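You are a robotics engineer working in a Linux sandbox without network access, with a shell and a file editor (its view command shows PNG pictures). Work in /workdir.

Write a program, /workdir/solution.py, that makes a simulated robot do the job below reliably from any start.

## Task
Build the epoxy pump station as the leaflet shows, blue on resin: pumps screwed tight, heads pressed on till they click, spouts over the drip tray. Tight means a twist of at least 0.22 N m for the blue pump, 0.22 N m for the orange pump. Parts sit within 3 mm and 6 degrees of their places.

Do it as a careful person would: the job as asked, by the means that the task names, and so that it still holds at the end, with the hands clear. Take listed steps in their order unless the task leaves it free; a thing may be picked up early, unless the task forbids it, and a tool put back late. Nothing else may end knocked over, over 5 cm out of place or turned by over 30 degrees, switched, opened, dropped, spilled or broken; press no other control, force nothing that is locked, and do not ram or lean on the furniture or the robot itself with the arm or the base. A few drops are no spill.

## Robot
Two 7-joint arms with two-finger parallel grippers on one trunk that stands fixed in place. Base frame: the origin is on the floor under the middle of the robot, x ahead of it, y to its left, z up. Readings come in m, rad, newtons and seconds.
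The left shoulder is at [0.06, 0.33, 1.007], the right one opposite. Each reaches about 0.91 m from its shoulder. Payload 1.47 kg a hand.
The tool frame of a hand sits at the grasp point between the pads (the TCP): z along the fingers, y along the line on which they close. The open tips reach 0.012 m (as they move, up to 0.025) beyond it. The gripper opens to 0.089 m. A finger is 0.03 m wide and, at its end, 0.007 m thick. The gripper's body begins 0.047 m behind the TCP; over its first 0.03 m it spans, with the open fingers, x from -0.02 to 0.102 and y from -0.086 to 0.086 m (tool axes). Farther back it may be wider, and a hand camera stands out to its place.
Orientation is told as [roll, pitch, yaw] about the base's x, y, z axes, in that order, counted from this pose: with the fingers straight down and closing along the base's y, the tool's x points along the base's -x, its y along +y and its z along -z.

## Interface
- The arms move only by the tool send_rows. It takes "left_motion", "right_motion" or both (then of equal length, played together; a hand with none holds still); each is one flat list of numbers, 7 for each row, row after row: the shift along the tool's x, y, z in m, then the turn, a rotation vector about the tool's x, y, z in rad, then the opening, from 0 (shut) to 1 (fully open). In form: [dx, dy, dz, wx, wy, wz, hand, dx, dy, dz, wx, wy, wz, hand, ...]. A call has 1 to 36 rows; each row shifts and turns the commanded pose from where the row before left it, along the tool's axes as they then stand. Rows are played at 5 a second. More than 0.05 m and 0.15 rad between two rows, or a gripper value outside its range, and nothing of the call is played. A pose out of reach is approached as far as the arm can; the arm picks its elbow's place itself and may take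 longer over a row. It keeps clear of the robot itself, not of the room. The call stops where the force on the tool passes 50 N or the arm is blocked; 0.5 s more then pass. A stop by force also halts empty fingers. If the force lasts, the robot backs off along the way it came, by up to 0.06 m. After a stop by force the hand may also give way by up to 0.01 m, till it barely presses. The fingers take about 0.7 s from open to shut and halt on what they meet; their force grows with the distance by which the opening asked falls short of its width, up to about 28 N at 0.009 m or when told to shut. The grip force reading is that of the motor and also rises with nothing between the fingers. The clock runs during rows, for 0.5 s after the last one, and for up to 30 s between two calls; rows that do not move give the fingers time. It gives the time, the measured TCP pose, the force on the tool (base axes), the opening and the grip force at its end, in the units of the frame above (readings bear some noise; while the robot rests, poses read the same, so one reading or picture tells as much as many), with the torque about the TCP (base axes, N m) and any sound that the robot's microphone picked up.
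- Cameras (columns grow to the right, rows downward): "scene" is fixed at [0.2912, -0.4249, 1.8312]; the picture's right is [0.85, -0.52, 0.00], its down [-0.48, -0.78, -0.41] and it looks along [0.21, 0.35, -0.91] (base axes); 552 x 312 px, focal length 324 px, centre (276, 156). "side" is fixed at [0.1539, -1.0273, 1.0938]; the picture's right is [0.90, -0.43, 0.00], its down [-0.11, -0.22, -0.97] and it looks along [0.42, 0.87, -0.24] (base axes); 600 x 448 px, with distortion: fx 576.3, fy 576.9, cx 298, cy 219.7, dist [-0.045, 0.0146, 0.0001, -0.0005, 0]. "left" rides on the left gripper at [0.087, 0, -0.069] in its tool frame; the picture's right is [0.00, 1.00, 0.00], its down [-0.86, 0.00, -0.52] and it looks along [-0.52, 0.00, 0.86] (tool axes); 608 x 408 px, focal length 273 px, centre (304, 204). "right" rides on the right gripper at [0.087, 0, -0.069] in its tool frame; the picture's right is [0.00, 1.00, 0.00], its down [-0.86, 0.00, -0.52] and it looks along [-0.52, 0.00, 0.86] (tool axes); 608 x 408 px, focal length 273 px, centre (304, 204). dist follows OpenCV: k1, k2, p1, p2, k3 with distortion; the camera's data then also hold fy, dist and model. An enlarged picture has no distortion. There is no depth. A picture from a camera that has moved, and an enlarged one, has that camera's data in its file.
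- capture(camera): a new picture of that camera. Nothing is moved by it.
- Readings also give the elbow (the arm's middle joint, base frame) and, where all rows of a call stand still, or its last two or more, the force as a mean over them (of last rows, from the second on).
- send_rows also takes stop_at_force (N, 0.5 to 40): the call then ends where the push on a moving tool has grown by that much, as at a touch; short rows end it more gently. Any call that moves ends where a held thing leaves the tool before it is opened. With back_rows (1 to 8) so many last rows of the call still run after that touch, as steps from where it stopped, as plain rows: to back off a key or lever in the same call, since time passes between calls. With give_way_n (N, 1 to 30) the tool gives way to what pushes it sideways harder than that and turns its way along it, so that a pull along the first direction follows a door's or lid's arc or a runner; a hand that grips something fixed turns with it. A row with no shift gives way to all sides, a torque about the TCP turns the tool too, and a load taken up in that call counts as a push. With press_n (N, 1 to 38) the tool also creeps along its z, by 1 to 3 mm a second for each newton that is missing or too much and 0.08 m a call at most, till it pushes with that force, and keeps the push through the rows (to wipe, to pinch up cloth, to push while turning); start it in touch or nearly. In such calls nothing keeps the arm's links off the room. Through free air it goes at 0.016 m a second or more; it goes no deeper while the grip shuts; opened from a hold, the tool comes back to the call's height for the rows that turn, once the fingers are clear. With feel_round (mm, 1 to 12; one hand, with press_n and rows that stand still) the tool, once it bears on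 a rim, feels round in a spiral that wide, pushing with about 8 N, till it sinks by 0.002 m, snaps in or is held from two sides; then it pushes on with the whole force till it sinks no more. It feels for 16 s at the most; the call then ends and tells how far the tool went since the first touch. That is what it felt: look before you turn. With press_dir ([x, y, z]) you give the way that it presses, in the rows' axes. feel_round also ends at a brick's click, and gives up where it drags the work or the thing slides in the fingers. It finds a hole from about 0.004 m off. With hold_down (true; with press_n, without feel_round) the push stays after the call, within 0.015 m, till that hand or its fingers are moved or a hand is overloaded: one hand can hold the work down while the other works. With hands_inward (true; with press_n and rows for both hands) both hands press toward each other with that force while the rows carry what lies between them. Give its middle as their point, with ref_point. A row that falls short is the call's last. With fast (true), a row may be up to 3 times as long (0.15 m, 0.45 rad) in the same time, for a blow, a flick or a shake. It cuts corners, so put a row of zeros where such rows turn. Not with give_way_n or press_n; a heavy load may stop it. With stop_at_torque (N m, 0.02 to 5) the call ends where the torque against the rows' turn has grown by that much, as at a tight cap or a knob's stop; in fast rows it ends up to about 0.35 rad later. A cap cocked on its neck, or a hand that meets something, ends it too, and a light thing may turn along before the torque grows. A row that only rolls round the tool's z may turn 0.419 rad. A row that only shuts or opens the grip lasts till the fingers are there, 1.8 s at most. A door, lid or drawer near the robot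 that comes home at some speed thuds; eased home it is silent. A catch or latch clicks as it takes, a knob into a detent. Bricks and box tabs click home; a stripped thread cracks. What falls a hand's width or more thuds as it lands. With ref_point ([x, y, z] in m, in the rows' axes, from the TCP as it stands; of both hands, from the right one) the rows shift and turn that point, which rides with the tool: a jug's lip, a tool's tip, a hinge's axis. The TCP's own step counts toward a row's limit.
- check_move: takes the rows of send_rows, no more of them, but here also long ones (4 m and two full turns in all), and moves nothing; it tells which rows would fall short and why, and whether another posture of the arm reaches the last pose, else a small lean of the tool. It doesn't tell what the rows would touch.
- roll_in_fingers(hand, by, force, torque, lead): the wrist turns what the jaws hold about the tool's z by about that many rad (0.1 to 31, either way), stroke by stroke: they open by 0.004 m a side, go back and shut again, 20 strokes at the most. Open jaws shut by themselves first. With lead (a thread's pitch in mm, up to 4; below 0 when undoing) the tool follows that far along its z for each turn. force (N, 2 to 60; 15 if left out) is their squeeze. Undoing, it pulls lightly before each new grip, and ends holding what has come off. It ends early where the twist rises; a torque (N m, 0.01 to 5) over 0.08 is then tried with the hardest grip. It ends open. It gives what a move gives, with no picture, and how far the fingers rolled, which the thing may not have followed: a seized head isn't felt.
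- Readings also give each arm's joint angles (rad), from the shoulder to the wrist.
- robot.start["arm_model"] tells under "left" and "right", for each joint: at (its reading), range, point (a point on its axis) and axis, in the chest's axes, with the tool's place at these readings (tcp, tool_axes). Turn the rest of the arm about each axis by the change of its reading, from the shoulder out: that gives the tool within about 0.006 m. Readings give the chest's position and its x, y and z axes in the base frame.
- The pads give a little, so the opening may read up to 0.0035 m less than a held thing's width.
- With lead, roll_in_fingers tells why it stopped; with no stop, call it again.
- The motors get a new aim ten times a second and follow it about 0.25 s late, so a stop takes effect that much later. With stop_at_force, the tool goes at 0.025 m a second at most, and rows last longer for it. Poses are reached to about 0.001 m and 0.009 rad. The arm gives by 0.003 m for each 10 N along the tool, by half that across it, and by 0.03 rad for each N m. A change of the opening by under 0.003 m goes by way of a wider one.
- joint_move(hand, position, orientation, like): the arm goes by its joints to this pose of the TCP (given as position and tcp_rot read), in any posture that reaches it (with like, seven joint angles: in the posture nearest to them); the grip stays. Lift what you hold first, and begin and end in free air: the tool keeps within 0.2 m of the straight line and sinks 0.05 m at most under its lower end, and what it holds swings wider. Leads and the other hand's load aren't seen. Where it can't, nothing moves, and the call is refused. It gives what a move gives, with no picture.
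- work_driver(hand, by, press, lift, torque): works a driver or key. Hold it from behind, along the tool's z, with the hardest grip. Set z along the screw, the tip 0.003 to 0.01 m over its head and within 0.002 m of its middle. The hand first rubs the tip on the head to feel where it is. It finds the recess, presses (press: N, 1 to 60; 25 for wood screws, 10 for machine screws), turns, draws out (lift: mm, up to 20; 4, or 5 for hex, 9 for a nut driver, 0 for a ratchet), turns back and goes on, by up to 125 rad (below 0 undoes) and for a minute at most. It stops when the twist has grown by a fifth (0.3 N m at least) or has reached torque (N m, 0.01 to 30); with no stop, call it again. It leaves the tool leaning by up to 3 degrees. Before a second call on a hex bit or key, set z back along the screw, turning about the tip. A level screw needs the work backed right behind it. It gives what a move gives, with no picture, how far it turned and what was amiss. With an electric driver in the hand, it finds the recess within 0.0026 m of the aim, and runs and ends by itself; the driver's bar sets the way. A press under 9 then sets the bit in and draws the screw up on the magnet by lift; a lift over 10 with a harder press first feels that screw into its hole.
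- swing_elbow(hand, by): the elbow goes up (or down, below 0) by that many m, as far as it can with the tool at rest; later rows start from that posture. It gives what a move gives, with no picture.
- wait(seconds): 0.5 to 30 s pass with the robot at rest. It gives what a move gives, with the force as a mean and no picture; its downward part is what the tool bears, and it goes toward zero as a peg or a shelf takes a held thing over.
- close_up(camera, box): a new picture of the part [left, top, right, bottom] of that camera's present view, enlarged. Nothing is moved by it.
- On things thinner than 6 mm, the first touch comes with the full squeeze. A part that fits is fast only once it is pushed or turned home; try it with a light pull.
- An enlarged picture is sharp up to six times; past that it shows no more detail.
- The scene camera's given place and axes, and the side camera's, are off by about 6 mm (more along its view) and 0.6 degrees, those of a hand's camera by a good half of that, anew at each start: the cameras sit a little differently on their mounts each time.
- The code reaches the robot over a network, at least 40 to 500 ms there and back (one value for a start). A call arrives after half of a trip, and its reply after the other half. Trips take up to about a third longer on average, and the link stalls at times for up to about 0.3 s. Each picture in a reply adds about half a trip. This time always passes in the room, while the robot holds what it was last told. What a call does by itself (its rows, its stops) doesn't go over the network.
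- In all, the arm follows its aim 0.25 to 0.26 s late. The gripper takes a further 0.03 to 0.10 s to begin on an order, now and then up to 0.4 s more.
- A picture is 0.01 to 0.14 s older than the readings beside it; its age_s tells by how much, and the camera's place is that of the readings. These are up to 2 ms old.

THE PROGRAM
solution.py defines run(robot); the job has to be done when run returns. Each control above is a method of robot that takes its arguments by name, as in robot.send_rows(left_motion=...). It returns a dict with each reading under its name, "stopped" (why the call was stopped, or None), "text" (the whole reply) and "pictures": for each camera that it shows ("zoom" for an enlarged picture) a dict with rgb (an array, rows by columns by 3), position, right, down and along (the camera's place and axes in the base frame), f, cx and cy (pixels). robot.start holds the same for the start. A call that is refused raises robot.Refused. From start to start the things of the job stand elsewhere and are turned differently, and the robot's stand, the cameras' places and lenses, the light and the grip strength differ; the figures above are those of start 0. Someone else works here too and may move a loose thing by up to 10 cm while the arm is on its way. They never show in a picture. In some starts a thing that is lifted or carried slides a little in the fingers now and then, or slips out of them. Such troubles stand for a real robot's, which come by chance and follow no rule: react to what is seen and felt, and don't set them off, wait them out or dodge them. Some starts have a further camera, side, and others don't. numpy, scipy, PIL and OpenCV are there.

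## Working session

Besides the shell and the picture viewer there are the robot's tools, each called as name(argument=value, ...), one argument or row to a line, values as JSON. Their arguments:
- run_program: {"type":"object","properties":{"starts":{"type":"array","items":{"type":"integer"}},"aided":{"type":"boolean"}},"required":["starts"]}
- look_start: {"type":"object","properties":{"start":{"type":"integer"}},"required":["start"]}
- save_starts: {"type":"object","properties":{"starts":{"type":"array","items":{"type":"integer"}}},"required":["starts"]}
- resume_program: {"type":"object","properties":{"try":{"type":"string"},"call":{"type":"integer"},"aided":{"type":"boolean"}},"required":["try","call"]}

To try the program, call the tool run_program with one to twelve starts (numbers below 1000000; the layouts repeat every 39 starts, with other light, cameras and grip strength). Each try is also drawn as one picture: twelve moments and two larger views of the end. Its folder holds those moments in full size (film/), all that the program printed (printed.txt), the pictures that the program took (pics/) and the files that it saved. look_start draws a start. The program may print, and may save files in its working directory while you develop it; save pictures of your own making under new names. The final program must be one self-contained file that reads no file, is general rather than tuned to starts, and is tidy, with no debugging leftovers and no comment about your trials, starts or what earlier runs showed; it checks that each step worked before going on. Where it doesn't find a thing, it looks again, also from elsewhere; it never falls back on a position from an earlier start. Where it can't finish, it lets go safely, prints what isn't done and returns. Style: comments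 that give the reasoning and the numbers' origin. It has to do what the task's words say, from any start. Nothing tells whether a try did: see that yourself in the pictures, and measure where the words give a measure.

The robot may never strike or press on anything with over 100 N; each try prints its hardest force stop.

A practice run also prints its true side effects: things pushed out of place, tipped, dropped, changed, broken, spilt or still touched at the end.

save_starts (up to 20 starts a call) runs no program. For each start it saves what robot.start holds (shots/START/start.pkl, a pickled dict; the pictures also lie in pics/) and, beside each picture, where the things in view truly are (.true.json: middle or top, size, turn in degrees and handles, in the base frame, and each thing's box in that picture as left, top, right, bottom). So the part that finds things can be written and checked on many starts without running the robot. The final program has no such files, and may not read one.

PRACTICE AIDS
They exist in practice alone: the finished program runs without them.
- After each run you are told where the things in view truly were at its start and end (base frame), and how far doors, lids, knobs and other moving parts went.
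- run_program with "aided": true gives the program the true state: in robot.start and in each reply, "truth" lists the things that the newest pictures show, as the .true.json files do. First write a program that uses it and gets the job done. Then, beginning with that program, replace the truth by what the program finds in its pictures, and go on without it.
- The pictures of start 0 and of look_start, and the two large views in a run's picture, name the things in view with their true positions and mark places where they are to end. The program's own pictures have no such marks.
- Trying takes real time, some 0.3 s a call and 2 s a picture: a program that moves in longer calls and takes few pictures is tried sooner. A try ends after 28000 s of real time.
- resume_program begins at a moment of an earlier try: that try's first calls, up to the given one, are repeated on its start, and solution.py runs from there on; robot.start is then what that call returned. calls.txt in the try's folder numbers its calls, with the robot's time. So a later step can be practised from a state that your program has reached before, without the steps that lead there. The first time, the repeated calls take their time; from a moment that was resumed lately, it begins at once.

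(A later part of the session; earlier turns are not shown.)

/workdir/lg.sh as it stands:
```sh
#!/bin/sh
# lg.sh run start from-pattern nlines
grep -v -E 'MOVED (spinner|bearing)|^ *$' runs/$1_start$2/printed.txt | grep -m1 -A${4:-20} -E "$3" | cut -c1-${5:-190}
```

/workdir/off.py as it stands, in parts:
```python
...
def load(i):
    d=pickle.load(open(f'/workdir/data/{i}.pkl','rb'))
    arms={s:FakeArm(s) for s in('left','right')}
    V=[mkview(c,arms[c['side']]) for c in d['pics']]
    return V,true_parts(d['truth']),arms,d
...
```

run_program(
  starts=[117,118,119,120,121,122,123,124,125,129],
)

```text
start 117: the program ran to its end; ended at 761 s after 392 calls; force stops 0; side effects: none; picture: runs/027_start117/film.png
truly, at the start (base frame, m): pump stand middle [0.531, -0.013, 0.761], turned 179.0 degrees; steel drip tray middle [0.474, 0.241, 0.752], turned -83.0 degrees; resin dispenser bottle middle [0.547, 0.298, 0.805], turned 82.0 degrees; dip tube middle [0.634, -0.35, 0.807], turned -90.0 degrees; hardener dispenser bottle middle [0.708, 0.043, 0.801], turned 55.0 degrees; dip tube middle [0.704, -0.351, 0.807], turned -90.0 degrees; blue pump middle [0.542, -0.154, 0.771], turned -57.0 degrees; blue pump head middle [0.615, -0.534, 0.752], turned -54.0 degrees; orange pump middle [0.646, -0.257, 0.775], turned 73.0 degrees; orange pump head middle [0.525, -0.256, 0.756], turned 175.0 degrees; bottle tray middle [0.558, 0.252, 0.746], turned -83.0 degrees; pump tray middle [0.604, -0.3, 0.76], turned -90.0 degrees; red lead middle [0.486, 0.453, 0.743]; red plug middle [0.59, 0.42, 0.747], turned -90.0 degrees
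truly, at the end (base frame, m): pump stand middle [0.531, -0.013, 0.761], turned 179.0 degrees; steel drip tray middle [0.532, 0.027, 0.757], turned -1.0 degrees; resin dispenser bottle middle [0.581, -0.049, 0.81], turned 89.0 degrees; dip tube middle [0.481, -0.048, 0.825], turned -63.0 degrees; hardener dispenser bottle middle [0.481, -0.048, 0.81], turned 89.0 degrees; dip tube middle [0.58, -0.049, 0.825], turned -65.0 degrees; blue pump middle [0.581, -0.049, 0.889], turned 70.0 degrees; blue pump head middle [0.581, -0.023, 0.921], turned 180.0 degrees; orange pump middle [0.481, -0.048, 0.889], turned 15.0 degrees; orange pump head middle [0.481, -0.022, 0.92], turned 180.0 degrees; yellow lead middle [0.486, 0.601, 0.743]; red lead middle [0.486, 0.453, 0.743]

start 118: the program ran to its end; ended at 1015 s after 456 calls; force stops 0; side effects: none; picture: runs/027_start118/film.png
truly, at the start (base frame, m): pump stand middle [0.679, -0.176, 0.761], turned -81.0 degrees; steel drip tray middle [0.51, -0.069, 0.748], turned -96.0 degrees; resin dispenser bottle middle [0.639, 0.126, 0.805], turned 136.0 degrees; dip tube middle [0.673, -0.46, 0.807], turned -91.0 degrees; hardener dispenser bottle middle [0.728, 0.132, 0.805], turned 167.0 degrees; dip tube middle [0.743, -0.462, 0.807], turned -91.0 degrees; blue pump middle [0.47, -0.269, 0.771], turned 6.0 degrees; blue pump head middle [0.587, -0.502, 0.752], turned -157.0 degrees; orange pump middle [0.53, -0.229, 0.771], turned -10.0 degrees; orange pump head middle [0.786, -0.41, 0.756], turned 83.0 degrees; bottle tray middle [0.637, 0.114, 0.746], turned -89.0 degrees; red lead middle [0.536, 0.353, 0.743]; red plug middle [0.64, 0.32, 0.747], turned -90.0 degrees; red plug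 middle [0.64, 0.386, 0.747], turned -90.0 degrees
truly, at the end (base frame, m): pump stand middle [0.679, -0.176, 0.761], turned -81.0 degrees; steel drip tray middle [0.64, -0.182, 0.757], turned -81.0 degrees; resin dispenser bottle middle [0.706, -0.121, 0.81], turned 99.0 degrees; dip tube middle [0.706, -0.121, 0.825], turned -54.0 degrees; hardener dispenser bottle middle [0.722, -0.22, 0.81], turned -171.0 degrees; dip tube middle [0.722, -0.22, 0.825], turned -71.0 degrees; blue pump middle [0.706, -0.121, 0.889], turned 50.0 degrees; blue pump head middle [0.681, -0.125, 0.921], turned -81.0 degrees; orange pump middle [0.722, -0.22, 0.889], turned -25.0 degrees; orange pump head middle [0.696, -0.224, 0.92], turned -81.0 degrees; yellow lead middle [0.536, 0.501, 0.743]

start 119: the program ran to its end; ended at 778 s after 372 calls; force stops 0; side effects: none; picture: runs/027_start119/film.png
truly, at the start (base frame, m): pump stand middle [0.567, -0.073, 0.761], turned -96.0 degrees; steel drip tray middle [0.394, 0.245, 0.752], turned -81.0 degrees; resin dispenser bottle middle [0.358, 0.037, 0.801], turned 41.0 degrees; dip tube middle [0.515, -0.36, 0.807], turned -90.0 degrees; hardener dispenser bottle middle [0.536, 0.236, 0.805], turned 115.0 degrees; dip tube middle [0.585, -0.36, 0.807], turned -90.0 degrees; blue pump middle [0.444, -0.274, 0.775], turned 81.0 degrees; blue pump head middle [0.331, -0.148, 0.752], turned -163.0 degrees; orange pump middle [0.654, -0.374, 0.771], turned -136.0 degrees; orange pump head middle [0.409, -0.08, 0.752], turned -143.0 degrees; bottle tray middle [0.477, 0.259, 0.746], turned -81.0 degrees; pump tray middle [0.485, -0.31, 0.76], turned -90.0 degrees; pump station leaflet middle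 [0.785, -0.053, 0.873], turned -89.0 degrees
truly, at the end (base frame, m): pump stand middle [0.567, -0.073, 0.761], turned -96.0 degrees; steel drip tray middle [0.527, -0.068, 0.757], turned -96.0 degrees; resin dispenser bottle middle [0.608, -0.028, 0.81], turned 83.0 degrees; dip tube middle [0.596, -0.127, 0.825], turned -70.0 degrees; hardener dispenser bottle middle [0.596, -0.127, 0.81], turned 84.0 degrees; dip tube middle [0.607, -0.028, 0.825], turned -60.0 degrees; blue pump middle [0.608, -0.028, 0.889], turned 33.0 degrees; blue pump head middle [0.582, -0.025, 0.92], turned -96.0 degrees; orange pump middle [0.596, -0.127, 0.889], turned -127.0 degrees; orange pump head middle [0.571, -0.124, 0.92], turned -96.0 degrees; yellow lead middle [0.386, 0.601, 0.743]; red lead middle [0.386, 0.453, 0.743]; yellow plug middle [0.49, 0.568, 0.747], turned -90.0 degrees; red plug middle [0.49, 0.486, 0.747], turned -90.0 degrees; yellow plug middle [0.489, 0.634, 0.747], turned -90.0 degrees; red plug middle [0.49, 0.42, 0.747], turned -90.0 degrees

start 120: the program ran to its end; ended at 887 s after 396 calls; force stops 0; side effects: none; picture: runs/027_start120/film.png
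truly, at the start (base frame, m): pump stand middle [0.517, -0.089, 0.761], turned 4.0 degrees; steel drip tray middle [0.45, 0.196, 0.752], turned -71.0 degrees; resin dispenser bottle middle [0.398, 0.066, 0.801], turned -74.0 degrees; dip tube middle [0.565, -0.36, 0.807], turned -90.0 degrees; hardener dispenser bottle middle [0.613, 0.239, 0.805], turned 123.0 degrees; dip tube middle [0.635, -0.36, 0.807], turned -90.0 degrees; blue pump middle [0.723, -0.377, 0.771], turned -58.0 degrees; blue pump head middle [0.414, -0.353, 0.757], turned -35.0 degrees; orange pump middle [0.68, -0.144, 0.771], turned 27.0 degrees; orange pump head middle [0.544, -0.465, 0.752], turned 96.0 degrees; bottle tray middle [0.531, 0.223, 0.746], turned -71.0 degrees; red plug middle [0.54, 0.42, 0.747], turned -90.0 degrees; red lead middle [0.436, 0.453, 0.743]; red plug middle [0.54, 0.486, 0.747], turned -90.0 degrees; spinner motor middle [0.655, -0.671, 0.788], turned -90.0 degrees
truly, at the end (base frame, m): pump stand middle [0.517, -0.089, 0.761], turned 4.0 degrees; steel drip tray middle [0.52, -0.129, 0.757], turned -176.0 degrees; resin dispenser bottle middle [0.464, -0.057, 0.81], turned -87.0 degrees; dip tube middle [0.464, -0.057, 0.825], turned -57.0 degrees; hardener dispenser bottle middle [0.564, -0.051, 0.81], turned 93.0 degrees; dip tube middle [0.564, -0.051, 0.825], turned -57.0 degrees; blue pump middle [0.464, -0.057, 0.889], turned -30.0 degrees; blue pump head middle [0.466, -0.083, 0.921], turned 3.0 degrees; orange pump middle [0.564, -0.051, 0.889], turned 30.0 degrees; orange pump head middle [0.566, -0.076, 0.92], turned 3.0 degrees; yellow lead middle [0.436, 0.601, 0.743]; red lead middle [0.436, 0.453, 0.743]; yellow plug middle [0.54,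 0.568, 0.747], turned -90.0 degrees; yellow plug middle [0.539, 0.634, 0.747], turned -90.0 degrees; red plug middle [0.54, 0.486, 0.747], turned -90.0 degrees

start 121: the program ran to its end; ended at 833 s after 389 calls; force stops 0; side effects: none; picture: runs/027_start121/film.png
truly, at the start (base frame, m): pump stand middle [0.651, -0.004, 0.761], turned 56.0 degrees; steel drip tray middle [0.5, 0.26, 0.752], turned -90.0 degrees; resin dispenser bottle middle [0.616, 0.247, 0.805], turned 39.0 degrees; dip tube middle [0.615, -0.31, 0.807], turned -90.0 degrees; hardener dispenser bottle middle [0.658, 0.401, 0.801], turned 173.0 degrees; dip tube middle [0.685, -0.31, 0.807], turned -90.0 degrees; blue pump middle [0.452, -0.066, 0.771], turned 47.0 degrees; blue pump head middle [0.641, -0.376, 0.752], turned 171.0 degrees; orange pump middle [0.486, -0.137, 0.771], turned 94.0 degrees; orange pump head middle [0.451, 0.09, 0.752], turned 92.0 degrees; bottle tray middle [0.585, 0.26, 0.746], turned -90.0 degrees; red lead middle [0.486, 0.503, 0.743]; pump tray middle [0.585, -0.26, 0.76], turned -90.0 degrees; red plug middle [0.59, 0.47, 0.747], turned -90.0 degrees
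truly, at the end (base frame, m): pump stand middle [0.651, -0.004, 0.761], turned 56.0 degrees; steel drip tray middle [0.685, -0.026, 0.757], turned -124.0 degrees; resin dispenser bottle middle [0.594, -0.026, 0.81], turned 56.0 degrees; dip tube middle [0.594, -0.026, 0.825], turned -62.0 degrees; hardener dispenser bottle middle [0.65, 0.057, 0.81], turned 146.0 degrees; dip tube middle [0.649, 0.057, 0.825], turned -70.0 degrees; blue pump middle [0.594, -0.026, 0.889], turned 48.0 degrees; blue pump head middle [0.616, -0.041, 0.92], turned 55.0 degrees; orange pump middle [0.65, 0.057, 0.889], turned 162.0 degrees; orange pump head middle [0.671, 0.043, 0.92], turned 56.0 degrees; red lead middle [0.486, 0.503, 0.743]; yellow lead middle [0.486, 0.651, 0.743]

start 122: the program ran to its end; ended at 1144 s after 583 calls; force stops 0; side effects: none; picture: runs/027_start122/film.png
truly, at the start (base frame, m): pump stand middle [0.71, -0.053, 0.761], turned 90.0 degrees; steel drip tray middle [0.568, 0.222, 0.752], turned -88.0 degrees; resin dispenser bottle middle [0.49, 0.004, 0.801], turned -144.0 degrees; dip tube middle [0.687, -0.374, 0.807], turned -86.0 degrees; hardener dispenser bottle middle [0.703, 0.352, 0.801], turned -170.0 degrees; dip tube middle [0.757, -0.369, 0.807], turned -86.0 degrees; blue pump middle [0.535, -0.321, 0.775], turned -91.0 degrees; blue pump head middle [0.55, -0.108, 0.752], turned 172.0 degrees; orange pump middle [0.486, -0.093, 0.771], turned -22.0 degrees; orange pump head middle [0.465, -0.19, 0.752], turned -11.0 degrees; bottle tray middle [0.653, 0.224, 0.746], turned -88.0 degrees; red lead middle [0.536, 0.453, 0.743]; red plug middle [0.64, 0.42, 0.747], turned -90.0 degrees; red plug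 middle [0.64, 0.486, 0.747], turned -90.0 degrees
truly, at the end (base frame, m): pump stand middle [0.71, -0.052, 0.761], turned 90.0 degrees; steel drip tray middle [0.751, -0.053, 0.757], turned -90.0 degrees; resin dispenser bottle middle [0.675, -0.103, 0.81], turned 179.0 degrees; dip tube middle [0.675, -0.102, 0.825], turned -69.0 degrees; hardener dispenser bottle middle [0.675, -0.002, 0.81], turned -179.0 degrees; dip tube middle [0.675, -0.003, 0.825], turned -56.0 degrees; blue pump middle [0.675, -0.103, 0.889], turned 15.0 degrees; blue pump head middle [0.55, -0.108, 0.752], turned 172.0 degrees; orange pump middle [0.675, -0.002, 0.899], turned -23.0 degrees; orange pump head middle [0.465, -0.19, 0.752], turned -11.0 degrees; yellow lead middle [0.536, 0.601, 0.743]; red lead middle [0.536, 0.453, 0.743]

start 123: the program ran to its end; ended at 996 s after 506 calls; force stops 0; side effects: none; picture: runs/027_start123/film.png
truly, at the start (base frame, m): pump stand middle [0.447, 0.179, 0.761], turned -87.0 degrees; steel drip tray middle [0.412, 0.398, 0.752], turned 18.0 degrees; resin dispenser bottle middle [0.278, 0.125, 0.801], turned 133.0 degrees; dip tube middle [0.415, -0.16, 0.807], turned -90.0 degrees; hardener dispenser bottle middle [0.453, 0.491, 0.805], turned -21.0 degrees; dip tube middle [0.485, -0.16, 0.807], turned -90.0 degrees; blue pump middle [0.674, -0.138, 0.771], turned -157.0 degrees; blue pump head middle [0.482, -0.215, 0.752], turned -99.0 degrees; orange pump middle [0.436, -0.292, 0.771], turned 13.0 degrees; orange pump head middle [0.254, -0.082, 0.756], turned -55.0 degrees; pump station leaflet middle [0.685, 0.15, 0.873], turned -90.0 degrees; bottle tray middle [0.403, 0.439, 0.746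], turned -77.0 degrees; pump tray middle [0.385, -0.11, 0.76], turned -90.0 degrees; thumb nut middle [0.5, -0.295, 0.75], turned -90.0 degrees; thumb nut middle [0.56, -0.295, 0.75], turned -90.0 degrees
truly, at the end (base frame, m): pump stand middle [0.447, 0.179, 0.761], turned -87.0 degrees; steel drip tray middle [0.406, 0.176, 0.757], turned -87.0 degrees; resin dispenser bottle middle [0.48, 0.23, 0.81], turned -177.0 degrees; dip tube middle [0.48, 0.23, 0.825], turned -43.0 degrees; hardener dispenser bottle middle [0.485, 0.13, 0.81], turned -87.0 degrees; dip tube middle [0.485, 0.13, 0.825], turned -73.0 degrees; blue pump middle [0.48, 0.23, 0.898], turned 100.0 degrees; blue pump head middle [0.482, -0.215, 0.752], turned -99.0 degrees; orange pump middle [0.436, -0.292, 0.771], turned 13.0 degrees; orange pump head middle [0.254, -0.082, 0.756], turned -55.0 degrees; red plug middle [0.39, 0.62, 0.747], turned -90.0 degrees; spinner motor middle [0.505, -0.471, 0.788], turned -90.0 degrees; red lead middle [0.286, 0.653, 0.743]; red plug middle [0.39, 0.686, 0.747], turned -90.0 degrees; bottle tray middle [0.403, 0.439, 0.746], turned -77.0 degrees; yellow plug middle [0.39, 0.768, 0.747], turned -90.0 degrees

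start 124: the program ran to its end; ended at 915 s after 406 calls; force stops 0; side effects: none; picture: runs/027_start124/film.png
truly, at the start (base frame, m): pump stand middle [0.538, -0.099, 0.761], turned -16.0 degrees; steel drip tray middle [0.379, 0.203, 0.752], turned -100.0 degrees; resin dispenser bottle middle [0.555, 0.122, 0.805], turned 163.0 degrees; dip tube middle [0.498, -0.42, 0.807], turned -96.0 degrees; hardener dispenser bottle middle [0.457, 0.314, 0.801], turned 80.0 degrees; dip tube middle [0.567, -0.427, 0.807], turned -96.0 degrees; blue pump middle [0.65, -0.342, 0.771], turned 86.0 degrees; blue pump head middle [0.648, -0.437, 0.752], turned 0.0 degrees; orange pump middle [0.366, -0.033, 0.771], turned -49.0 degrees; orange pump head middle [0.428, -0.48, 0.752], turned 148.0 degrees; pump tray middle [0.473, -0.367, 0.76], turned -96.0 degrees; bottle tray middle [0.462, 0.188, 0.746], turned -100.0 degrees; red plug middle [0.49, 0.37, 0.747], turned -90.0 degrees; red lead middle [0.386, 0.403, 0.743]; thumb nut middle [0.6, -0.545, 0.75], turned -90.0 degrees; red plug middle [0.49, 0.436, 0.747], turned -90.0 degrees
truly, at the end (base frame, m): pump stand middle [0.538, -0.099, 0.761], turned -16.0 degrees; steel drip tray middle [0.527, -0.138, 0.757], turned 164.0 degrees; resin dispenser bottle middle [0.5, -0.052, 0.81], turned 164.0 degrees; dip tube middle [0.596, -0.08, 0.825], turned -55.0 degrees; hardener dispenser bottle middle [0.596, -0.08, 0.81], turned 74.0 degrees; dip tube middle [0.499, -0.052, 0.825], turned -58.0 degrees; blue pump middle [0.5, -0.052, 0.889], turned 101.0 degrees; blue pump head middle [0.492, -0.076, 0.921], turned -17.0 degrees; orange pump middle [0.596, -0.08, 0.889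], turned -80.0 degrees; orange pump head middle [0.589, -0.104, 0.92], turned -16.0 degrees; yellow lead middle [0.386, 0.551, 0.743]; yellow plug middle [0.49, 0.584, 0.747], turned -90.0 degrees; yellow plug middle [0.49, 0.518, 0.747], turned -90.0 degrees; red lead middle [0.386, 0.403, 0.743]; red plug middle [0.49, 0.436, 0.747], turned -90.0 degrees; pump tray middle [0.473, -0.367, 0.76], turned -96.0 degrees

start 125: the program ran to its end; ended at 815 s after 381 calls; force stops 0; side effects: none; picture: runs/027_start125/film.png
truly, at the start (base frame, m): pump stand middle [0.639, -0.141, 0.761], turned 112.0 degrees; steel drip tray middle [0.524, 0.172, 0.752], turned 37.0 degrees; resin dispenser bottle middle [0.466, -0.123, 0.801], turned -24.0 degrees; dip tube middle [0.62, -0.467, 0.807], turned -90.0 degrees; hardener dispenser bottle middle [0.681, 0.206, 0.805], turned -155.0 degrees; dip tube middle [0.69, -0.467, 0.807], turned -90.0 degrees; blue pump middle [0.473, -0.429, 0.775], turned 73.0 degrees; blue pump head middle [0.467, -0.261, 0.752], turned -87.0 degrees; orange pump middle [0.553, -0.475, 0.775], turned -93.0 degrees; orange pump head middle [0.631, -0.354, 0.756], turned 177.0 degrees; bottle tray middle [0.584, 0.151, 0.746], turned -78.0 degrees; pump tray middle [0.59, -0.417, 0.76], turned -90.0 degrees; red lead middle [0.486, 0.353, 0.743]
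truly, at the end (base frame, m): pump stand middle [0.64, -0.141, 0.761], turned 112.0 degrees; steel drip tray middle [0.676, -0.127, 0.757], turned -68.0 degrees; resin dispenser bottle middle [0.626, -0.201, 0.81], turned -68.0 degrees; dip tube middle [0.626, -0.2, 0.825], turned -70.0 degrees; hardener dispenser bottle middle [0.589, -0.107, 0.81], turned 112.0 degrees; dip tube middle [0.589, -0.106, 0.825], turned -55.0 degrees; blue pump middle [0.626, -0.201, 0.889], turned 83.0 degrees; blue pump head middle [0.65, -0.191, 0.921], turned 112.0 degrees; orange pump middle [0.589, -0.107, 0.889], turned 6.0 degrees; orange pump head middle [0.612, -0.098, 0.92], turned 112.0 degrees; yellow lead middle [0.486, 0.501, 0.743]

start 129: the program ran to its end; ended at 1269 s after 636 calls; force stops 0; side effects: none; picture: runs/027_start129/film.png
truly, at the start (base frame, m): pump stand middle [0.699, -0.003, 0.761], turned 70.0 degrees; steel drip tray middle [0.61, 0.292, 0.752], turned 60.0 degrees; resin dispenser bottle middle [0.524, 0.126, 0.801], turned -85.0 degrees; dip tube middle [0.665, -0.31, 0.807], turned -90.0 degrees; hardener dispenser bottle middle [0.721, 0.292, 0.805], turned -146.0 degrees; dip tube middle [0.735, -0.31, 0.807], turned -90.0 degrees; blue pump middle [0.494, -0.023, 0.771], turned -52.0 degrees; blue pump head middle [0.785, -0.219, 0.752], turned -41.0 degrees; orange pump middle [0.616, -0.414, 0.771], turned -176.0 degrees; orange pump head middle [0.492, -0.105, 0.752], turned 180.0 degrees; pump tray middle [0.635, -0.26, 0.76], turned -90.0 degrees; bottle tray middle [0.617, 0.291, 0.746], turned -89.0 degrees; thumb nut middle [0.75, -0.445, 0.75], turned -90.0 degrees; thumb nut middle [0.81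, -0.445, 0.75], turned -90.0 degrees; support bridge middle [0.815, -0.51, 0.761], turned -90.0 degrees; red lead middle [0.536, 0.503, 0.743]
truly, at the end (base frame, m): pump stand middle [0.699, -0.003, 0.761], turned 70.0 degrees; steel drip tray middle [0.738, -0.017, 0.757], turned 70.0 degrees; resin dispenser bottle middle [0.649, -0.038, 0.81], turned -20.0 degrees; dip tube middle [0.649, -0.038, 0.825], turned -68.0 degrees; hardener dispenser bottle middle [0.684, 0.056, 0.81], turned 160.0 degrees; dip tube middle [0.684, 0.055, 0.825], turned -66.0 degrees; blue pump middle [0.649, -0.038, 0.889], turned -114.0 degrees; blue pump head middle [0.673, -0.048, 0.921], turned 69.0 degrees; orange pump middle [0.684, 0.056, 0.889], turned 172.0 degrees; orange pump head middle [0.708, 0.047, 0.92], turned 70.0 degrees; red lead middle [0.536, 0.503, 0.743]; yellow lead middle [0.536, 0.651, 0.743]
```

```bash
cd /workdir; for s in 122 123; do echo "== $s"; grep -E 'again|Not done|built|CRASH|failed|While|REFUSED' runs/027_start$s/printed.txt | cut -c1-170 | head -14; done; for s in 117 118 119 120 121 124 125 129; do echo "== $s"; grep -E 'again|Not done|built|CRASH|failed|While|REFUSED' runs/027_start$s/printed.txt | cut -c1-150 | head -5; done
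```

```text
== 122
[ 217.8 c98]     send_rows {'press_n': 10, 'feel_round': 4} stopped: stopped in row 2 (right hand): it sank and bears again, or is held from two sides; the com []
Taking stock again: the right arm fell short.
Taking stock again: the right arm fell short.
Taking stock again: the right arm does not reach its pose.
Taking stock again: the right arm fell short.
Taking stock again: the right arm fell short.
Taking stock again: the right arm fell short.
Taking stock again: the right arm fell short.
Taking stock again: the right arm fell short.
Not done: orange pump, blue head, orange head.
== 123
Taking stock again: the right arm fell short.
Taking stock again: the right arm fell short.
Taking stock again: the right arm fell short.
Taking stock again: the right arm fell short.
Taking stock again: the right arm fell short.
Taking stock again: the right arm fell short.
Taking stock again: the right arm fell short.
Taking stock again: the right arm fell short.
Not done: blue pump, orange pump, blue head, orange head.
== 117
The pump station is built.
== 118
Looking again: the tray left the fingers.
[ 349.7 c152]     send_rows {'press_n': 10, 'feel_round': 4} stopped: stopped in row 2 (right hand): it sank and bears again, or is held from two side
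Looking again: the blue pump was not gripped as planned.
The pump station is built.
== 119
The pump station is built.
== 120
The pump station is built.
== 121
The pump station is built.
== 124
[ 298.2 c125]     send_rows {'press_n': 10, 'feel_round': 4} stopped: stopped in row 2 (left hand): it sank and bears again, or is held from two sides
The pump station is built.
== 125
The pump station is built.
== 129
Looking again: the tray left the fingers.
Looking again: the tray left the fingers.
Looking again: the tray left the fingers.
Taking stock again: the blue head can't be brought there as it is held.
Looking again: the blue head left the fingers.
```

```bash
cd /workdir && ./lg.sh 027 123 'MOUNT blue pump' 32 170
```

```text
[ 316.1 c165] MOUNT blue pump
[ 316.1 c165] PLAN blue pump fallen 0 cost 1.8 right w 0.037 tool [ 675.9 -141.9  771.1] angles [-59.8 -11.5  -0. ] slack 0.060 goal [479.8 229.5 858.5] 0 cpu 0.5
[ 327.1 c170]   confirm blue pump f41 shown 0.87 moved [-0.3 -0.8 -0.6] at [ 673.8 -139.6  739.8] tilt 0.1 
[ 329.9 c173]   confirm blue pump f42 shown 0.89 moved [ 0.   0.  -0.2] at [ 673.8 -139.6  739.7] tilt 0.3 
[ 339.9 c180]   hold blue pump f43 shown 0.89 moved [-1.5 -0.1 -0.2] gap 0.0368 at [ 673.1 -138.8  758.8] tilt 0.5
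[ 352.0 c183]   hold blue pump f44 shown 0.59 moved [ 0.6 -0.7 -0.1] gap 0.0368 at [480.7 230.1 918.4] tilt 0.2
[ 352.0 c183]   confirm blue tube f45 shown 0.80 moved [-0.7  0.2 -0.2] at [479.2 229.8 761.7] tilt 0.0 
[ 354.7 c186]   hold blue pump f46 shown 0.68 moved [ 0.  -0.  -0.1] gap 0.0368 at [479.5 230.2 900.4] tilt 0.4
[ 354.7 c186]   confirm blue tube f47 shown 0.82 moved [-0.2  0.1 -0.1] at [479.  229.8 761.6] tilt 0.0 
[ 359.1 c188]   insert None force [0.  0.8 2.5]
[ 362.5 c191]   confirm blue pump f48 shown 0.92 moved [ 0.4  0.3 -0.7] at [479.3 230.1 867.3] tilt 0.2 
[ 362.5 c191]   seated blue pump True [0.5 8.8 3.7]
[ 362.5 c191]   stroke ('right', np.float64(2.9), array([140.6,   8.6,  -0. ]), np.float64(3.043417883165112))
[ 367.5 c193]   travel right the right arm fell short err [  0.5 -18.3   0.9] [  15.4  -49.8 -138.2] elbow [ 241.7 -117.6 1114.7] q [ 0.7  1.1  0.9  0.4 -0.7  1.8 -1.5] s
[ 367.5 c193]   mounted blue pump the right arm fell short at [479.3 230.1 867.3] tilt 0.0
Taking stock again: the right arm fell short.
[ 421.8 c236] STOCK None [array([ 4.5, -0. , -4.4,  2.6, -2.4,  5.9]), array([ 1.7, -0.5,  1.7, -0.1, -2.7, -2.8])]
[ 421.8 c236]     stand at [446.7 178.5 740. ] tilt 0.0
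[ 421.8 c236]     tray at [406.2 176.6 749.1] tilt 0.1
[ 421.8 c236]     blue bottle at [478.2 229.7 748.7] tilt 0.3
[ 421.8 c236]     orange bottle at [484.3 130.  748.4] tilt 0.2
[ 421.8 c236]     blue tube at [478.3 229.7 761.6] tilt 0.0
[ 421.8 c236]     orange tube at [484.7 129.6 761.3] tilt 0.1
[ 421.8 c236]     blue head at [ 507.  -219.3  741. ] tilt 0.1
[ 421.8 c236]     orange head at [274.8 -67.6 745.6] tilt 0.1
[ 421.8 c236]     blue pump at [479.8 229.8 868.5] tilt 0.1
[ 421.8 c236]     orange pump at [ 436.2 -292.5  739.8] tilt 0.2
[ 421.8 c236] MOUNT blue pump
[ 421.8 c236]   seated blue pump True [ 1.6 10.   2.6]
[ 421.8 c236]   stroke ('right', np.float64(2.9), array([140.6,   8.6,  -0. ]), np.float64(3.043417883165112))
[ 457.8 c238]   travel right the right arm fell short err [-18.6   0.9 -14.4] [-65.4  61.6 329.5] elbow [ 254.3 -133.9 1110.3] q [ 0.6  1.1  1.   0.4 -0.6  1.7 -1.1] slac
[ 457.8 c238]   mounted blue pump the right arm fell short at [479.8 229.8 868.5] tilt 0.0
Taking stock again: the right arm fell short.
```

```bash
cd /workdir && for s in 123 122; do echo "== $s"; grep -E '  stroke|  travel|settle' runs/027_start$s/printed.txt | sed -E 's/np.float64//g; s/array//g; s/ +/ /g' | cut -c1-220 | head -22; done; grep -h '  travel' runs/027_start1{17,18,19,20,21,24,25,29}/printed.txt | sed -E 's/ +/ /g' | cut -c1-200 | head -20
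```

```text
== 123
[ 362.5 c191] stroke ('right', (2.9), ([140.6, 8.6, -0. ]), (3.043417883165112))
[ 367.5 c193] travel right the right arm fell short err [ 0.5 -18.3 0.9] [ 15.4 -49.8 -138.2] elbow [ 241.7 -117.6 1114.7] q [ 0.7 1.1 0.9 0.4 -0.7 1.8 -1.5] slack -0.021
[ 421.8 c236] stroke ('right', (2.9), ([140.6, 8.6, -0. ]), (3.043417883165112))
[ 457.8 c238] travel right the right arm fell short err [-18.6 0.9 -14.4] [-65.4 61.6 329.5] elbow [ 254.3 -133.9 1110.3] q [ 0.6 1.1 1. 0.4 -0.6 1.7 -1.1] slack -0.021
[ 506.0 c275] travel right None err [-2.4 4.7 -3.1] [ 6.1 -5. 1.3] elbow [ 31. -286.9 1301.9] q [-0.3 -0.3 0.7 2.2 -0.1 0.6 0.5] slack 0.107
[ 509.4 c280] stroke ('right', (2.9), ([140.6, 8.6, -0. ]), (3.043417883165112))
[ 545.5 c282] travel right the right arm fell short err [ -7. -11.4 -7.5] [-18.9 20.9 110.4] elbow [ 243.8 -119.6 1107. ] q [ 0.7 1.1 0.9 0.4 -0.6 1.7 -1.3] slack -0.021
[ 597.6 c325] stroke ('right', (2.9), ([140.6, 8.6, -0. ]), (3.043417883165112))
[ 634.0 c327] travel right the right arm fell short err [-11.7 -7.1 -10.5] [-37.9 37.4 193.1] elbow [ 258.2 -133.7 1114. ] q [ 0.6 1.1 1. 0.5 -0.7 1.7 -1.2] slack -0.021
[ 684.3 c365] travel right None err [ 0.9 0.8 -6.7] [ 3. -3. 3.] elbow [ 156.6 -303.4 1289.7] q [-0.1 0.2 0.8 1.8 -0.7 0.8 1.1] slack 0.131
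[ 687.7 c370] stroke ('right', (2.9), ([140.6, 8.6, -0. ]), (3.043417883165112))
[ 723.8 c372] travel right the right arm fell short err [-16.8 -3.3 -10.4] [-48.7 46.4 266.8] elbow [ 256.3 -131.5 1112.1] q [ 0.6 1.1 1. 0.4 -0.7 1.7 -1.1] slack -0.021
[ 775.9 c414] stroke ('right', (2.9), ([140.6, 8.6, -0. ]), (3.043417883165112))
[ 812.1 c416] travel right the right arm fell short err [-12.1 -9.4 -8.6] [-26.8 27.8 149.8] elbow [ 253.8 -129.5 1115.8] q [ 0.7 1.1 0.8 0.4 -0.5 1.7 -1.3] slack -0.021
[ 861.4 c458] stroke ('right', (2.9), ([140.6, 8.6, -0. ]), (3.043417883165112))
[ 897.6 c460] travel right the right arm fell short err [-11.6 -8.1 -10.1] [-33. 38.9 193. ] elbow [ 245.4 -120.4 1104.4] q [ 0.7 1.1 1. 0.4 -0.7 1.7 -1.2] slack -0.021
[ 948.7 c499] travel right None err [-2.7 -5.3 1. ] [-2. 1. -3.] elbow [ 241.2 -260.9 1233.9] q [ 0.2 0.6 0.7 1.3 -0.9 1. 1.1] slack 0.071
[ 950.4 c502] stroke ('right', (2.9), ([140.6, 8.6, -0. ]), (3.043417883165112))
[ 986.4 c504] travel right the right arm fell short err [-13.2 -4. -12.9] [-49.6 45.3 266.8] elbow [ 253.4 -124.9 1106.7] q [ 0.7 1.1 1. 0.4 -0.7 1.7 -1.2] slack -0.021
== 122
[ 381.9 c186] stroke ('right', (2.4), ([112.5, 0. , 0. ]), (3.141592653589793))
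[ 534.8 c265] stroke ('right', (2.8), ([118.1, 8.6, 0. ]), (3.141592653589793))
[ 540.0 c267] travel right the right arm fell short err [ 0.1 -1.9 0.6] [-41.4 -5.8 231.5] elbow [ 314.9 -215.8 1108. ] q [ 0.4 1.1 0.4 0.4 -0.2 1.7 -1.3] slack -0.020
[ 588.0 c310] stroke ('right', (2.8), ([118.1, 8.6, 0. ]), (3.141592653589793))
[ 623.4 c312] travel right the right arm fell short err [18.3 -2. -5.4] [-42.2 48.8 239.4] elbow [ 317.4 -217.9 1108.6] q [ 0.3 1.1 1. 0.4 -0.7 1.7 -1.2] slack -0.020
[ 672.4 c354] stroke ('right', (2.8), ([118.1, 8.6, 0. ]), (3.141592653589793))
[ 704.0 c356] travel right None err [ 5.5 -9. -4.7] [-19.9 26.1 133.3] elbow [ 315.6 -214.2 1105.6] q [ 0.3 1.1 0.9 0.4 -0.6 1.7 -1.3] slack -0.020
[ 707.2 c360] settle 3 err [ 3.6 -5.9 -10.2] [-13.1 11.9 51.4]
[ 755.2 c402] stroke ('right', (2.8), ([118.1, 8.6, 0. ]), (3.141592653589793))
[ 790.4 c404] travel right the right arm fell short err [ 8.5 -6.7 -5.3] [-28.3 41.9 163.7] elbow [ 319.6 -225.5 1110.7] q [ 0.2 1.1 1. 0.4 -0.7 1.7 -1.3] slack -0.020
[ 839.4 c446] stroke ('right', (2.8), ([118.1, 8.6, 0. ]), (3.141592653589793))
[ 874.9 c448] travel right the right arm fell short err [18.7 -2.8 -6. ] [-42.1 48.6 227.6] elbow [ 317.1 -219.4 1115.4] q [ 0.2 1.1 1. 0.4 -0.7 1.7 -1.2] slack -0.020
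[ 927.7 c490] stroke ('right', (2.8), ([118.1, 8.6, 0. ]), (3.141592653589793))
[ 963.2 c492] travel right the right arm fell short err [ 4.4 -7.7 -6.7] [-26.3 37.9 153.9] elbow [ 315.3 -215.3 1107.9] q [ 0.3 1.1 0.9 0.3 -0.6 1.7 -1.3] slack -0.020
[1014.0 c534] stroke ('right', (2.8), ([118.1, 8.6, 0. ]), (3.141592653589793))
[1049.4 c536] travel right the right arm fell short err [ 9.9 -6.9 -5.9] [-28.9 34.9 170.7] elbow [ 318.3 -217.8 1110.7] q [ 0.2 1.1 1. 0.4 -0.7 1.7 -1.3] slack -0.020
[1101.7 c579] stroke ('right', (2.8), ([118.1, 8.6, 0. ]), (3.141592653589793))
[1136.6 c581] travel right the right arm fell short err [15.9 -3.2 -7.1] [-41.4 48.6 223.7] elbow [ 316.8 -217.2 1109.9] q [ 0.3 1.1 1. 0.4 -0.7 1.7 -1.2] slack -0.020
[ 38.8 c24] travel left None err [ 5.4 -1.7 3. ] [-2. -9. 5.4] elbow [ -3.6 317.8 1298.1] q [-0.4 -0.4 -0.2 2. -0.1 1.6 0.1] slack 0.106
[ 177.7 c63] travel left None err [5.1 2. 2.5] [ 0. -4. 1.4] elbow [ -59.1 479.1 1238.2] q [ 0.7 -0.8 -0.9 1.9 -0.6 1.8 0.6] slack 0.106
[ 199.6 c74] travel right the tray left the fingers err [-54.6 91.7 15.6] [ 22.7 -0.4 -1421.9] elbow [ 209.6 -290.1 1257.6] q [ 0.2 0.4 0.2 2.1 -0.1 0.7 0.5] slack 0.117
[ 98.3 c49] travel right None err [-3.4 4.1 -3.3] [ 1.4 -1. 1.8] elbow [ 297.2 -392.7 1176.6] q [-0.5 0.9 1.2 1.1 -0.5 1.6 -1.5] slack 0.041
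[ 164.7 c72] travel left the tray left the fingers err [-195.5 180.5 -117.7] [ -78.8 -300.3 -2398.6] elbow [ 216. 292.9 1261.8] q [ 0.3 0.4 -0.1 1.8 0. 1. 0.6] slack 0.011
[ 209.7 c98] travel left the tray left the fingers err [-221.5 186.2 -131.4] [ -36.5 -297.6 -2707.2] elbow [ 202. 289.3 1262.6] q [ 0.4 0.4 -0.3 1.8 0.1 1. 0.8] slack 0.012
[ 260.0 c124] travel left the tray left the fingers err [-233.4 191.7 -104.3] [-191.8 30.7 320. ] elbow [ 214. 299.9 1257.7] q [ 0.3 0.4 -0.2 1.8 0.1 1. -2.2] slack 0.009
[ 671.8 c350] travel right None err [-5.3 3. 3.4] [ 2. -2. 1.6] elbow [ -37.1 -349.7 1286.3] q [-0. -0.5 -0.5 2. -0.2 1.6 0.2] slack 0.106
[1037.9 c537] travel left None err [ 5.9 -0.9 -3.6] [ 2.3 1. -5.1] elbow [ -66.2 267.3 1268.3] q [-0.2 -0.6 0.9 2.2 0.2 1. 0.7] slack 0.115
```

```bash
cd /workdir && python - <<'E'
import pickle, numpy as np
s=pickle.load(open('shots/0/start.pkl','rb'))
m=s['arm_model']['right']
print(m.keys() if isinstance(m,dict) else type(m))
import json
print(json.dumps(m)[:1800])
E
sed -n 192,194p runs/027_start123/calls.txt; sed -n 236,239p runs/027_start123/calls.txt
```

```text
dict_keys(['at', 'range', 'point', 'axis', 'slides', 'tcp', 'tool_axes'])
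{"at": [-0.94352, -0.26354, 0.13648, 1.95145, 0.0356, 1.45142, 2.32565], "range": [[-3.05433, 3.05433], [-2.02458, 2.05949], [-3.05433, 3.05433], [-0.05236, 3.15905], [-3.05433, 3.05433], [-1.65806, 3.10669], [-3.05433, 3.05433]], "point": [[0.06, -0.33, 0.0], [0.06, -0.33, 0.0], [0.0152, -0.2682, 0.2829], [0.0504, -0.3046, 0.2964], [0.2918, -0.5572, 0.3326], [0.2918, -0.5572, 0.3326], [0.3439, -0.6125, 0.2356]], "axis": [[0.0, 0.0, 1.0], [0.8097, 0.5869, 0.0], [-0.1529, 0.211, 0.9655], [0.725, 0.6878, -0.0355], [0.6803, -0.7232, -0.119], [0.7284, 0.6852, -0.0001], [0.0, -0.0001, -1.0]], "slides": [false, false, false, false, false, false, false], "tcp": [0.3439, -0.6125, 0.0858], "tool_axes": [[-1.0, 0.0, 0.0], [0.0, 1.0, -0.0001], [0.0, -0.0001, -1.0]]}
192 364.8 s send_rows
193 367.5 s send_rows
194 368.6 s joint_move
236 421.9 s capture
237 453.2 s send_rows
238 457.8 s send_rows
239 459.4 s joint_move
```

```bash
cd /workdir && grep -v '^ *$' runs/027_start129/printed.txt | sed -n '12,62p' | sed -E 's/np.float64//g; s/array//g; s/ +/ /g' | cut -c1-175
```

```text
[ 118.2 c60] MOUNT tray
[ 118.2 c60] PLAN tray fallen 0 cost 5.6 left w 0.05 tool [609.5 293.2 771.5] angles [60.3 0. -0.3] slack 0.125 goal [735.7 -16.4 749. ] 0 cpu 0.5
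[ 152.3 c63] confirm tray f1 shown 0.88 moved [ 0.4 -0.2 -0.2] at [609.8 293.2 743.6] tilt 0.3 
[ 155.5 c66] confirm tray f2 shown 0.90 moved [ 0.1 -0.1 0. ] at [609.9 293.1 743.6] tilt 0.3 
[ 161.2 c71] hold tray f3 shown 0.79 moved [-0.3 0.2 0.2] gap 0.0499 at [608.5 293.4 763. ] tilt 0.3
[ 164.7 c72] send_rows {} stopped: stopped in row 11 (left hand): the held thing left the tool; the commanded pose is now the ['heard: thud']
[ 164.7 c72] travel left the tray left the fingers err [-195.5 180.5 -117.7] [ -78.8 -300.3 -2398.6] elbow [ 216. 292.9 1261.8] q [ 0.3 0.4 -0.1 1.8 0. 1. 0.6] slack 0.011
[ 164.7 c72] insert the tray left the fingers force [-0.1 -0.6 0. ]
[ 164.7 c72] mounted tray the tray left the fingers at [610.6 241.2 865.6] tilt 2.1
Looking again: the tray left the fingers.
[ 164.7 c72] SEARCH tray
[ 193.4 c87] examine tray True 4 [(([607.5, 282.2, 742.9]), 0), (([607.6, 282. , 744.7]), 0), (([506. , 296.7, 740. ]), 0), (([724.2, 77.7, 742. ]), 0)] shown 0.86 at [607.5 2
[ 193.4 c87] found tray None at [607.5 281.8 744.3] tilt 0.3
[ 193.4 c87] MOUNT tray
[ 193.4 c87] PLAN tray fallen 0 cost 5.3 left w 0.05 tool [607.6 281.7 772. ] angles [52.7 0. -0.3] slack 0.125 goal [735.7 -16.4 749. ] 0 cpu 0.2
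[ 198.6 c90] confirm tray f4 shown 0.88 moved [ 0.4 -0.1 -0.6] at [607.9 281.7 743.7] tilt 0.2 
[ 201.8 c93] confirm tray f5 shown 0.90 moved [ 0.1 -0. 0.1] at [608. 281.7 743.8] tilt 0.2 
[ 206.7 c97] hold tray f6 shown 0.78 moved [0.1 0.4 0.1] gap 0.0501 at [609.6 282.3 763.5] tilt 0.3
[ 209.7 c98] send_rows {} stopped: stopped in row 8 (left hand): the held thing left the tool; the commanded pose is now the []
[ 209.7 c98] travel left the tray left the fingers err [-221.5 186.2 -131.4] [ -36.5 -297.6 -2707.2] elbow [ 202. 289.3 1262.6] q [ 0.4 0.4 -0.3 1.8 0.1 1. 0.8] slack 0.012
[ 209.7 c98] insert the tray left the fingers force [0. 0.2 0.5]
[ 209.7 c98] mounted tray the tray left the fingers at [613. 268.6 875.7] tilt 0.2
Looking again: the tray left the fingers.
[ 209.7 c98] SEARCH tray
[ 239.2 c113] examine tray True 7 [(([615.6, 278. , 742.9]), 0), (([615.7, 278. , 744.7]), 0), (([683.3, 220.9, 741. ]), 0), (([724.9, 81.1, 741.9]), 0)] shown 0.83 at [615.8 
[ 239.2 c113] found tray None at [615.8 277.9 744.2] tilt 0.4
[ 239.2 c113] MOUNT tray
[ 239.2 c113] PLAN tray fallen 0 cost 5.5 left w 0.05 tool [616. 277.9 771.8] angles [-129. 0.3 0.2] slack 0.128 goal [735.7 -16.4 749. ] 0 cpu 0.2
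[ 249.5 c116] confirm tray f7 shown 0.88 moved [ 0.1 -0.3 -0.6] at [615.9 277.6 743.6] tilt 0.3 
[ 252.8 c119] confirm tray f8 shown 0.81 moved [-0. 0.1 -0.1] at [615.9 277.7 743.5] tilt 0.3 
[ 257.4 c123] hold tray f9 shown 0.58 moved [-0.5 0.3 0.2] gap 0.0502 at [615.7 277.9 764.2] tilt 0.2
[ 260.0 c124] send_rows {} stopped: stopped in row 6 (left hand): the held thing left the tool; the commanded pose is now the []
[ 260.0 c124] travel left the tray left the fingers err [-233.4 191.7 -104.3] [-191.8 30.7 320. ] elbow [ 214. 299.9 1257.7] q [ 0.3 0.4 -0.2 1.8 0.1 1. -2.2] slack 0.009
[ 260.0 c124] insert the tray left the fingers force [ 0.3 -0.6 0.8]
[ 260.0 c124] mounted tray the tray left the fingers at [616. 276.9 850.6] tilt 0.5
Looking again: the tray left the fingers.
[ 260.0 c124] SEARCH tray
[ 291.7 c139] examine tray True 7 [(([612.5, 285.9, 743.3]), 0), (([612.6, 285.9, 745.1]), 0), (([506.1, 297. , 740.2]), 0), (([674.1, 220.2, 740.3]), 0)] shown 0.74 at [612.4
[ 291.7 c139] found tray None at [612.4 285.5 744.5] tilt 0.2
[ 291.7 c139] MOUNT tray
[ 291.7 c139] PLAN tray fallen 0 cost 6.1 right w 0.05 tool [589.2 259.6 776.5] angles [48.2 25.6 0.1] slack 0.023 goal [735.7 -16.4 749. ] 0 cpu 2.4
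[ 307.7 c144] confirm tray f10 shown 0.80 moved [-0.6 0.3 -0.8] at [611.8 285.8 743.7] tilt 0.2 
[ 310.0 c146] confirm tray f11 shown 0.87 moved [ 0.1 -0. 0.1] at [611.9 285.7 743.8] tilt 0.2 
[ 314.8 c150] hold tray f12 shown 0.80 moved [0.1 1. 0.3] gap 0.0497 at [611.2 286.9 763.6] tilt 0.4
[ 321.5 c152] hold tray f13 shown 0.82 moved [-0.2 0. 0.9] gap 0.0497 at [732.6 -17.8 783.5] tilt 5.7
[ 321.5 c152] confirm stand f14 shown 0.84 moved [-0. -0.5 0. ] at [698.2 -3. 740. ] tilt 0.0 
[ 324.5 c155] hold tray f15 shown 0.83 moved [-0.1 0.1 -1.1] gap 0.0497 at [736.2 -16.5 767. ] tilt 5.9
[ 324.5 c155] confirm stand f16 shown 0.76 moved [-0.3 -0.3 0. ] at [697.9 -3.3 740. ] tilt 0.0 
[ 328.0 c157] insert None force [-1.8 -0.2 2.1]
[ 330.8 c160] confirm tray f17 shown 0.88 moved [ 1.2 0.8 -0.1] at [736.6 -16.5 748.9] tilt 0.0 
[ 330.8 c160] seated tray True [ 1.5 -0.1 1.6]
```

```bash
cd /workdir && grep -v '^ *$' runs/027_start129/printed.txt | grep -A60 -m1 'MOUNT blue head' | grep -v -E '^\[.*\]     (stand|tray|blue|orange)' | sed -E 's/np.float64//g; s/array//g; s/ +/ /g' | cut -c1-160 | head -42
```

```text
[ 804.7 c416] MOUNT blue head
[ 804.7 c416] PLAN blue head fallen 0 cost 3.7 right w 0.0278 tool [ 795.1 -200.1 783. ] angles [ 9.5 17.1 0. ] slack 0.040 goal [647.9 -37.7 908.5] 0 cpu 1.0
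[ 817.4 c421] confirm blue head f72 shown 0.85 moved [ 0.3 0.6 -0.3] at [ 800.9 -198.6 740.5] tilt 0.1 
[ 820.9 c424] confirm blue head f73 shown 0.91 moved [0.1 0.1 0.2] at [ 801. -198.5 740.8] tilt 0.1 
[ 826.2 c429] hold blue head f74 shown 0.53 moved [-1.2 0.6 -0. ] gap 0.0281 at [ 799. -197.2 759.9] tilt 0.3
[ 826.2 c429] insert the blue head can't be brought there as it is held force [ 0.1 -0.2 -0.3]
[ 826.2 c429] mounted blue head the blue head can't be brought there as it is held at [ 799. -197.2 759.9] tilt 0.3
Taking stock again: the blue head can't be brought there as it is held.
[ 831.7 c432] hold blue head f75 shown 0.55 moved [ 0.6 -0. 0.8] gap 0.0275 at [ 801.3 -199. 801. ] tilt 0.8
[ 837.4 c433] send_rows {'stop_at_force': 3} stopped: stopped in row 17 (right hand): the force on the tool changed by as much as was asked; the []
[ 890.0 c479] STOCK None [([ 0.3, 1.4, -1.4, -3.7, -5.7, 6.7]), ([ 0.5, 1.4, -7. , 0.6, -10.8, -0.7])]
[ 890.0 c479] MOUNT blue head
[ 890.0 c479] PLAN blue head fallen 0 cost 4.3 right w 0.0278 tool [ 791.5 -199.6 783.5] angles [11.4 25.7 0.2] slack 0.061 goal [647.1 -37.5 908.5] 0 cpu 0.1
[ 924.6 c482] confirm blue head f76 shown 0.80 moved [-0. 0.2 -0. ] at [ 799.4 -197.9 740.6] tilt 0.2 
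[ 928.0 c485] confirm blue head f77 shown 0.87 moved [-0. 0. 0.2] at [ 799.4 -197.9 740.8] tilt 0.2 
[ 933.0 c489] send_rows {} stopped: stopped in row 4 (right hand): the held thing left the tool; the commanded pose is now the []
[ 933.0 c489] mounted blue head the blue head left the fingers at [ 796.1 -197.2 751.1] tilt 0.5
Looking again: the blue head left the fingers.
[ 933.0 c489] SEARCH blue head
[ 985.4 c504] examine blue head True 8 [(([ 791.9, -185.6, 741.3]), 0), (([ 789.4, -185.4, 748.1]), 0), (([ 791.8, -185.2, 764.8]), 175), (([ 789.2, -186.7, 773
[ 985.4 c504] found blue head None at [ 793. -184.8 741.2] tilt 0.6
[ 985.4 c504] MOUNT blue head
[ 985.4 c504] PLAN blue head fallen 0 cost 3.6 right w 0.0278 tool [ 787.1 -184.3 783.3] angles [-3. 17.7 0.3] slack 0.044 goal [647.1 -37.5 908.5] 0 cpu 0.2
[ 995.5 c507] confirm blue head f78 shown 0.89 moved [-0.4 0.1 -0.5] at [ 792.7 -184.7 740.7] tilt 0.5 
[ 998.7 c510] confirm blue head f79 shown 0.93 moved [-0.2 -0.1 -0.3] at [ 792.5 -184.8 740.4] tilt 0.5 
[1003.0 c514] hold blue head f80 shown 0.56 moved [-0.3 0.7 -1. ] gap 0.0277 at [ 793. -185.4 759.8] tilt 0.9
[1003.0 c514] insert the blue head can't be brought there as it is held force [ 1. -0.2 0.2]
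[1003.0 c514] mounted blue head the blue head can't be brought there as it is held at [ 793. -185.4 759.8] tilt 0.9
Taking stock again: the blue head can't be brought there as it is held.
[1007.9 c517] hold blue head f81 shown 0.52 moved [-0.4 0.6 -0.9] gap 0.0277 at [ 792.8 -183.3 799.3] tilt 0.5
[1013.0 c518] send_rows {'stop_at_force': 3} stopped: stopped in row 12 (right hand): the force on the tool changed by as much as was asked; the []
[1037.9 c537] travel left None err [ 5.9 -0.9 -3.6] [ 2.3 1. -5.1] elbow [ -66.2 267.3 1268.3] q [-0.2 -0.6 0.9 2.2 0.2 1. 0.7] slack 0.115
[1110.4 c571] examine blue head True 6 [(([ 792.6, -182.8, 740.9]), 0), (([ 792.7, -182.4, 764.6]), 174), (([ 783.3, -168.1, 760.5]), 90), (([ 789.9, -181.1, 77
[1110.4 c571] STOCK None [([ 0.3, 1.4, -1.4, -3.7, -5.7, 6.7]), ([ 0.5, 1.4, -7. , 0.6, -10.8, -0.7])]
[1110.4 c571] MOUNT blue head
[1110.4 c571] PLAN blue head fallen 0 cost 3.7 right w 0.0278 tool [ 787.8 -181.7 783.4] angles [-11.6 17.3 -0.3] slack 0.039 goal [647.2 -37.3 908.5] 0 cpu 0.2
[1146.3 c574] confirm blue head f82 shown 0.90 moved [-0.3 0.2 -0.5] at [ 793.1 -182.4 740.8] tilt 0.3 
[1148.6 c576] confirm blue head f83 shown 0.93 moved [ 0. 0.1 -0.4] at [ 793.1 -182.3 740.4] tilt 0.3 
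[1152.7 c580] hold blue head f84 shown 0.47 moved [-0.3 0.9 -0.1] gap 0.0280 at [ 792.4 -181.5 759.4] tilt 0.3
[1165.9 c582] hold blue head f85 shown 0.70 moved [ 0.4 1.2 -0.5] gap 0.0280 at [648.4 -37.1 950.2] tilt 1.2
[1165.9 c582] confirm blue pump f86 shown 0.77 moved [ 1. -0.4 -0. ] at [648.3 -37.8 859.3] tilt 0.1 
```

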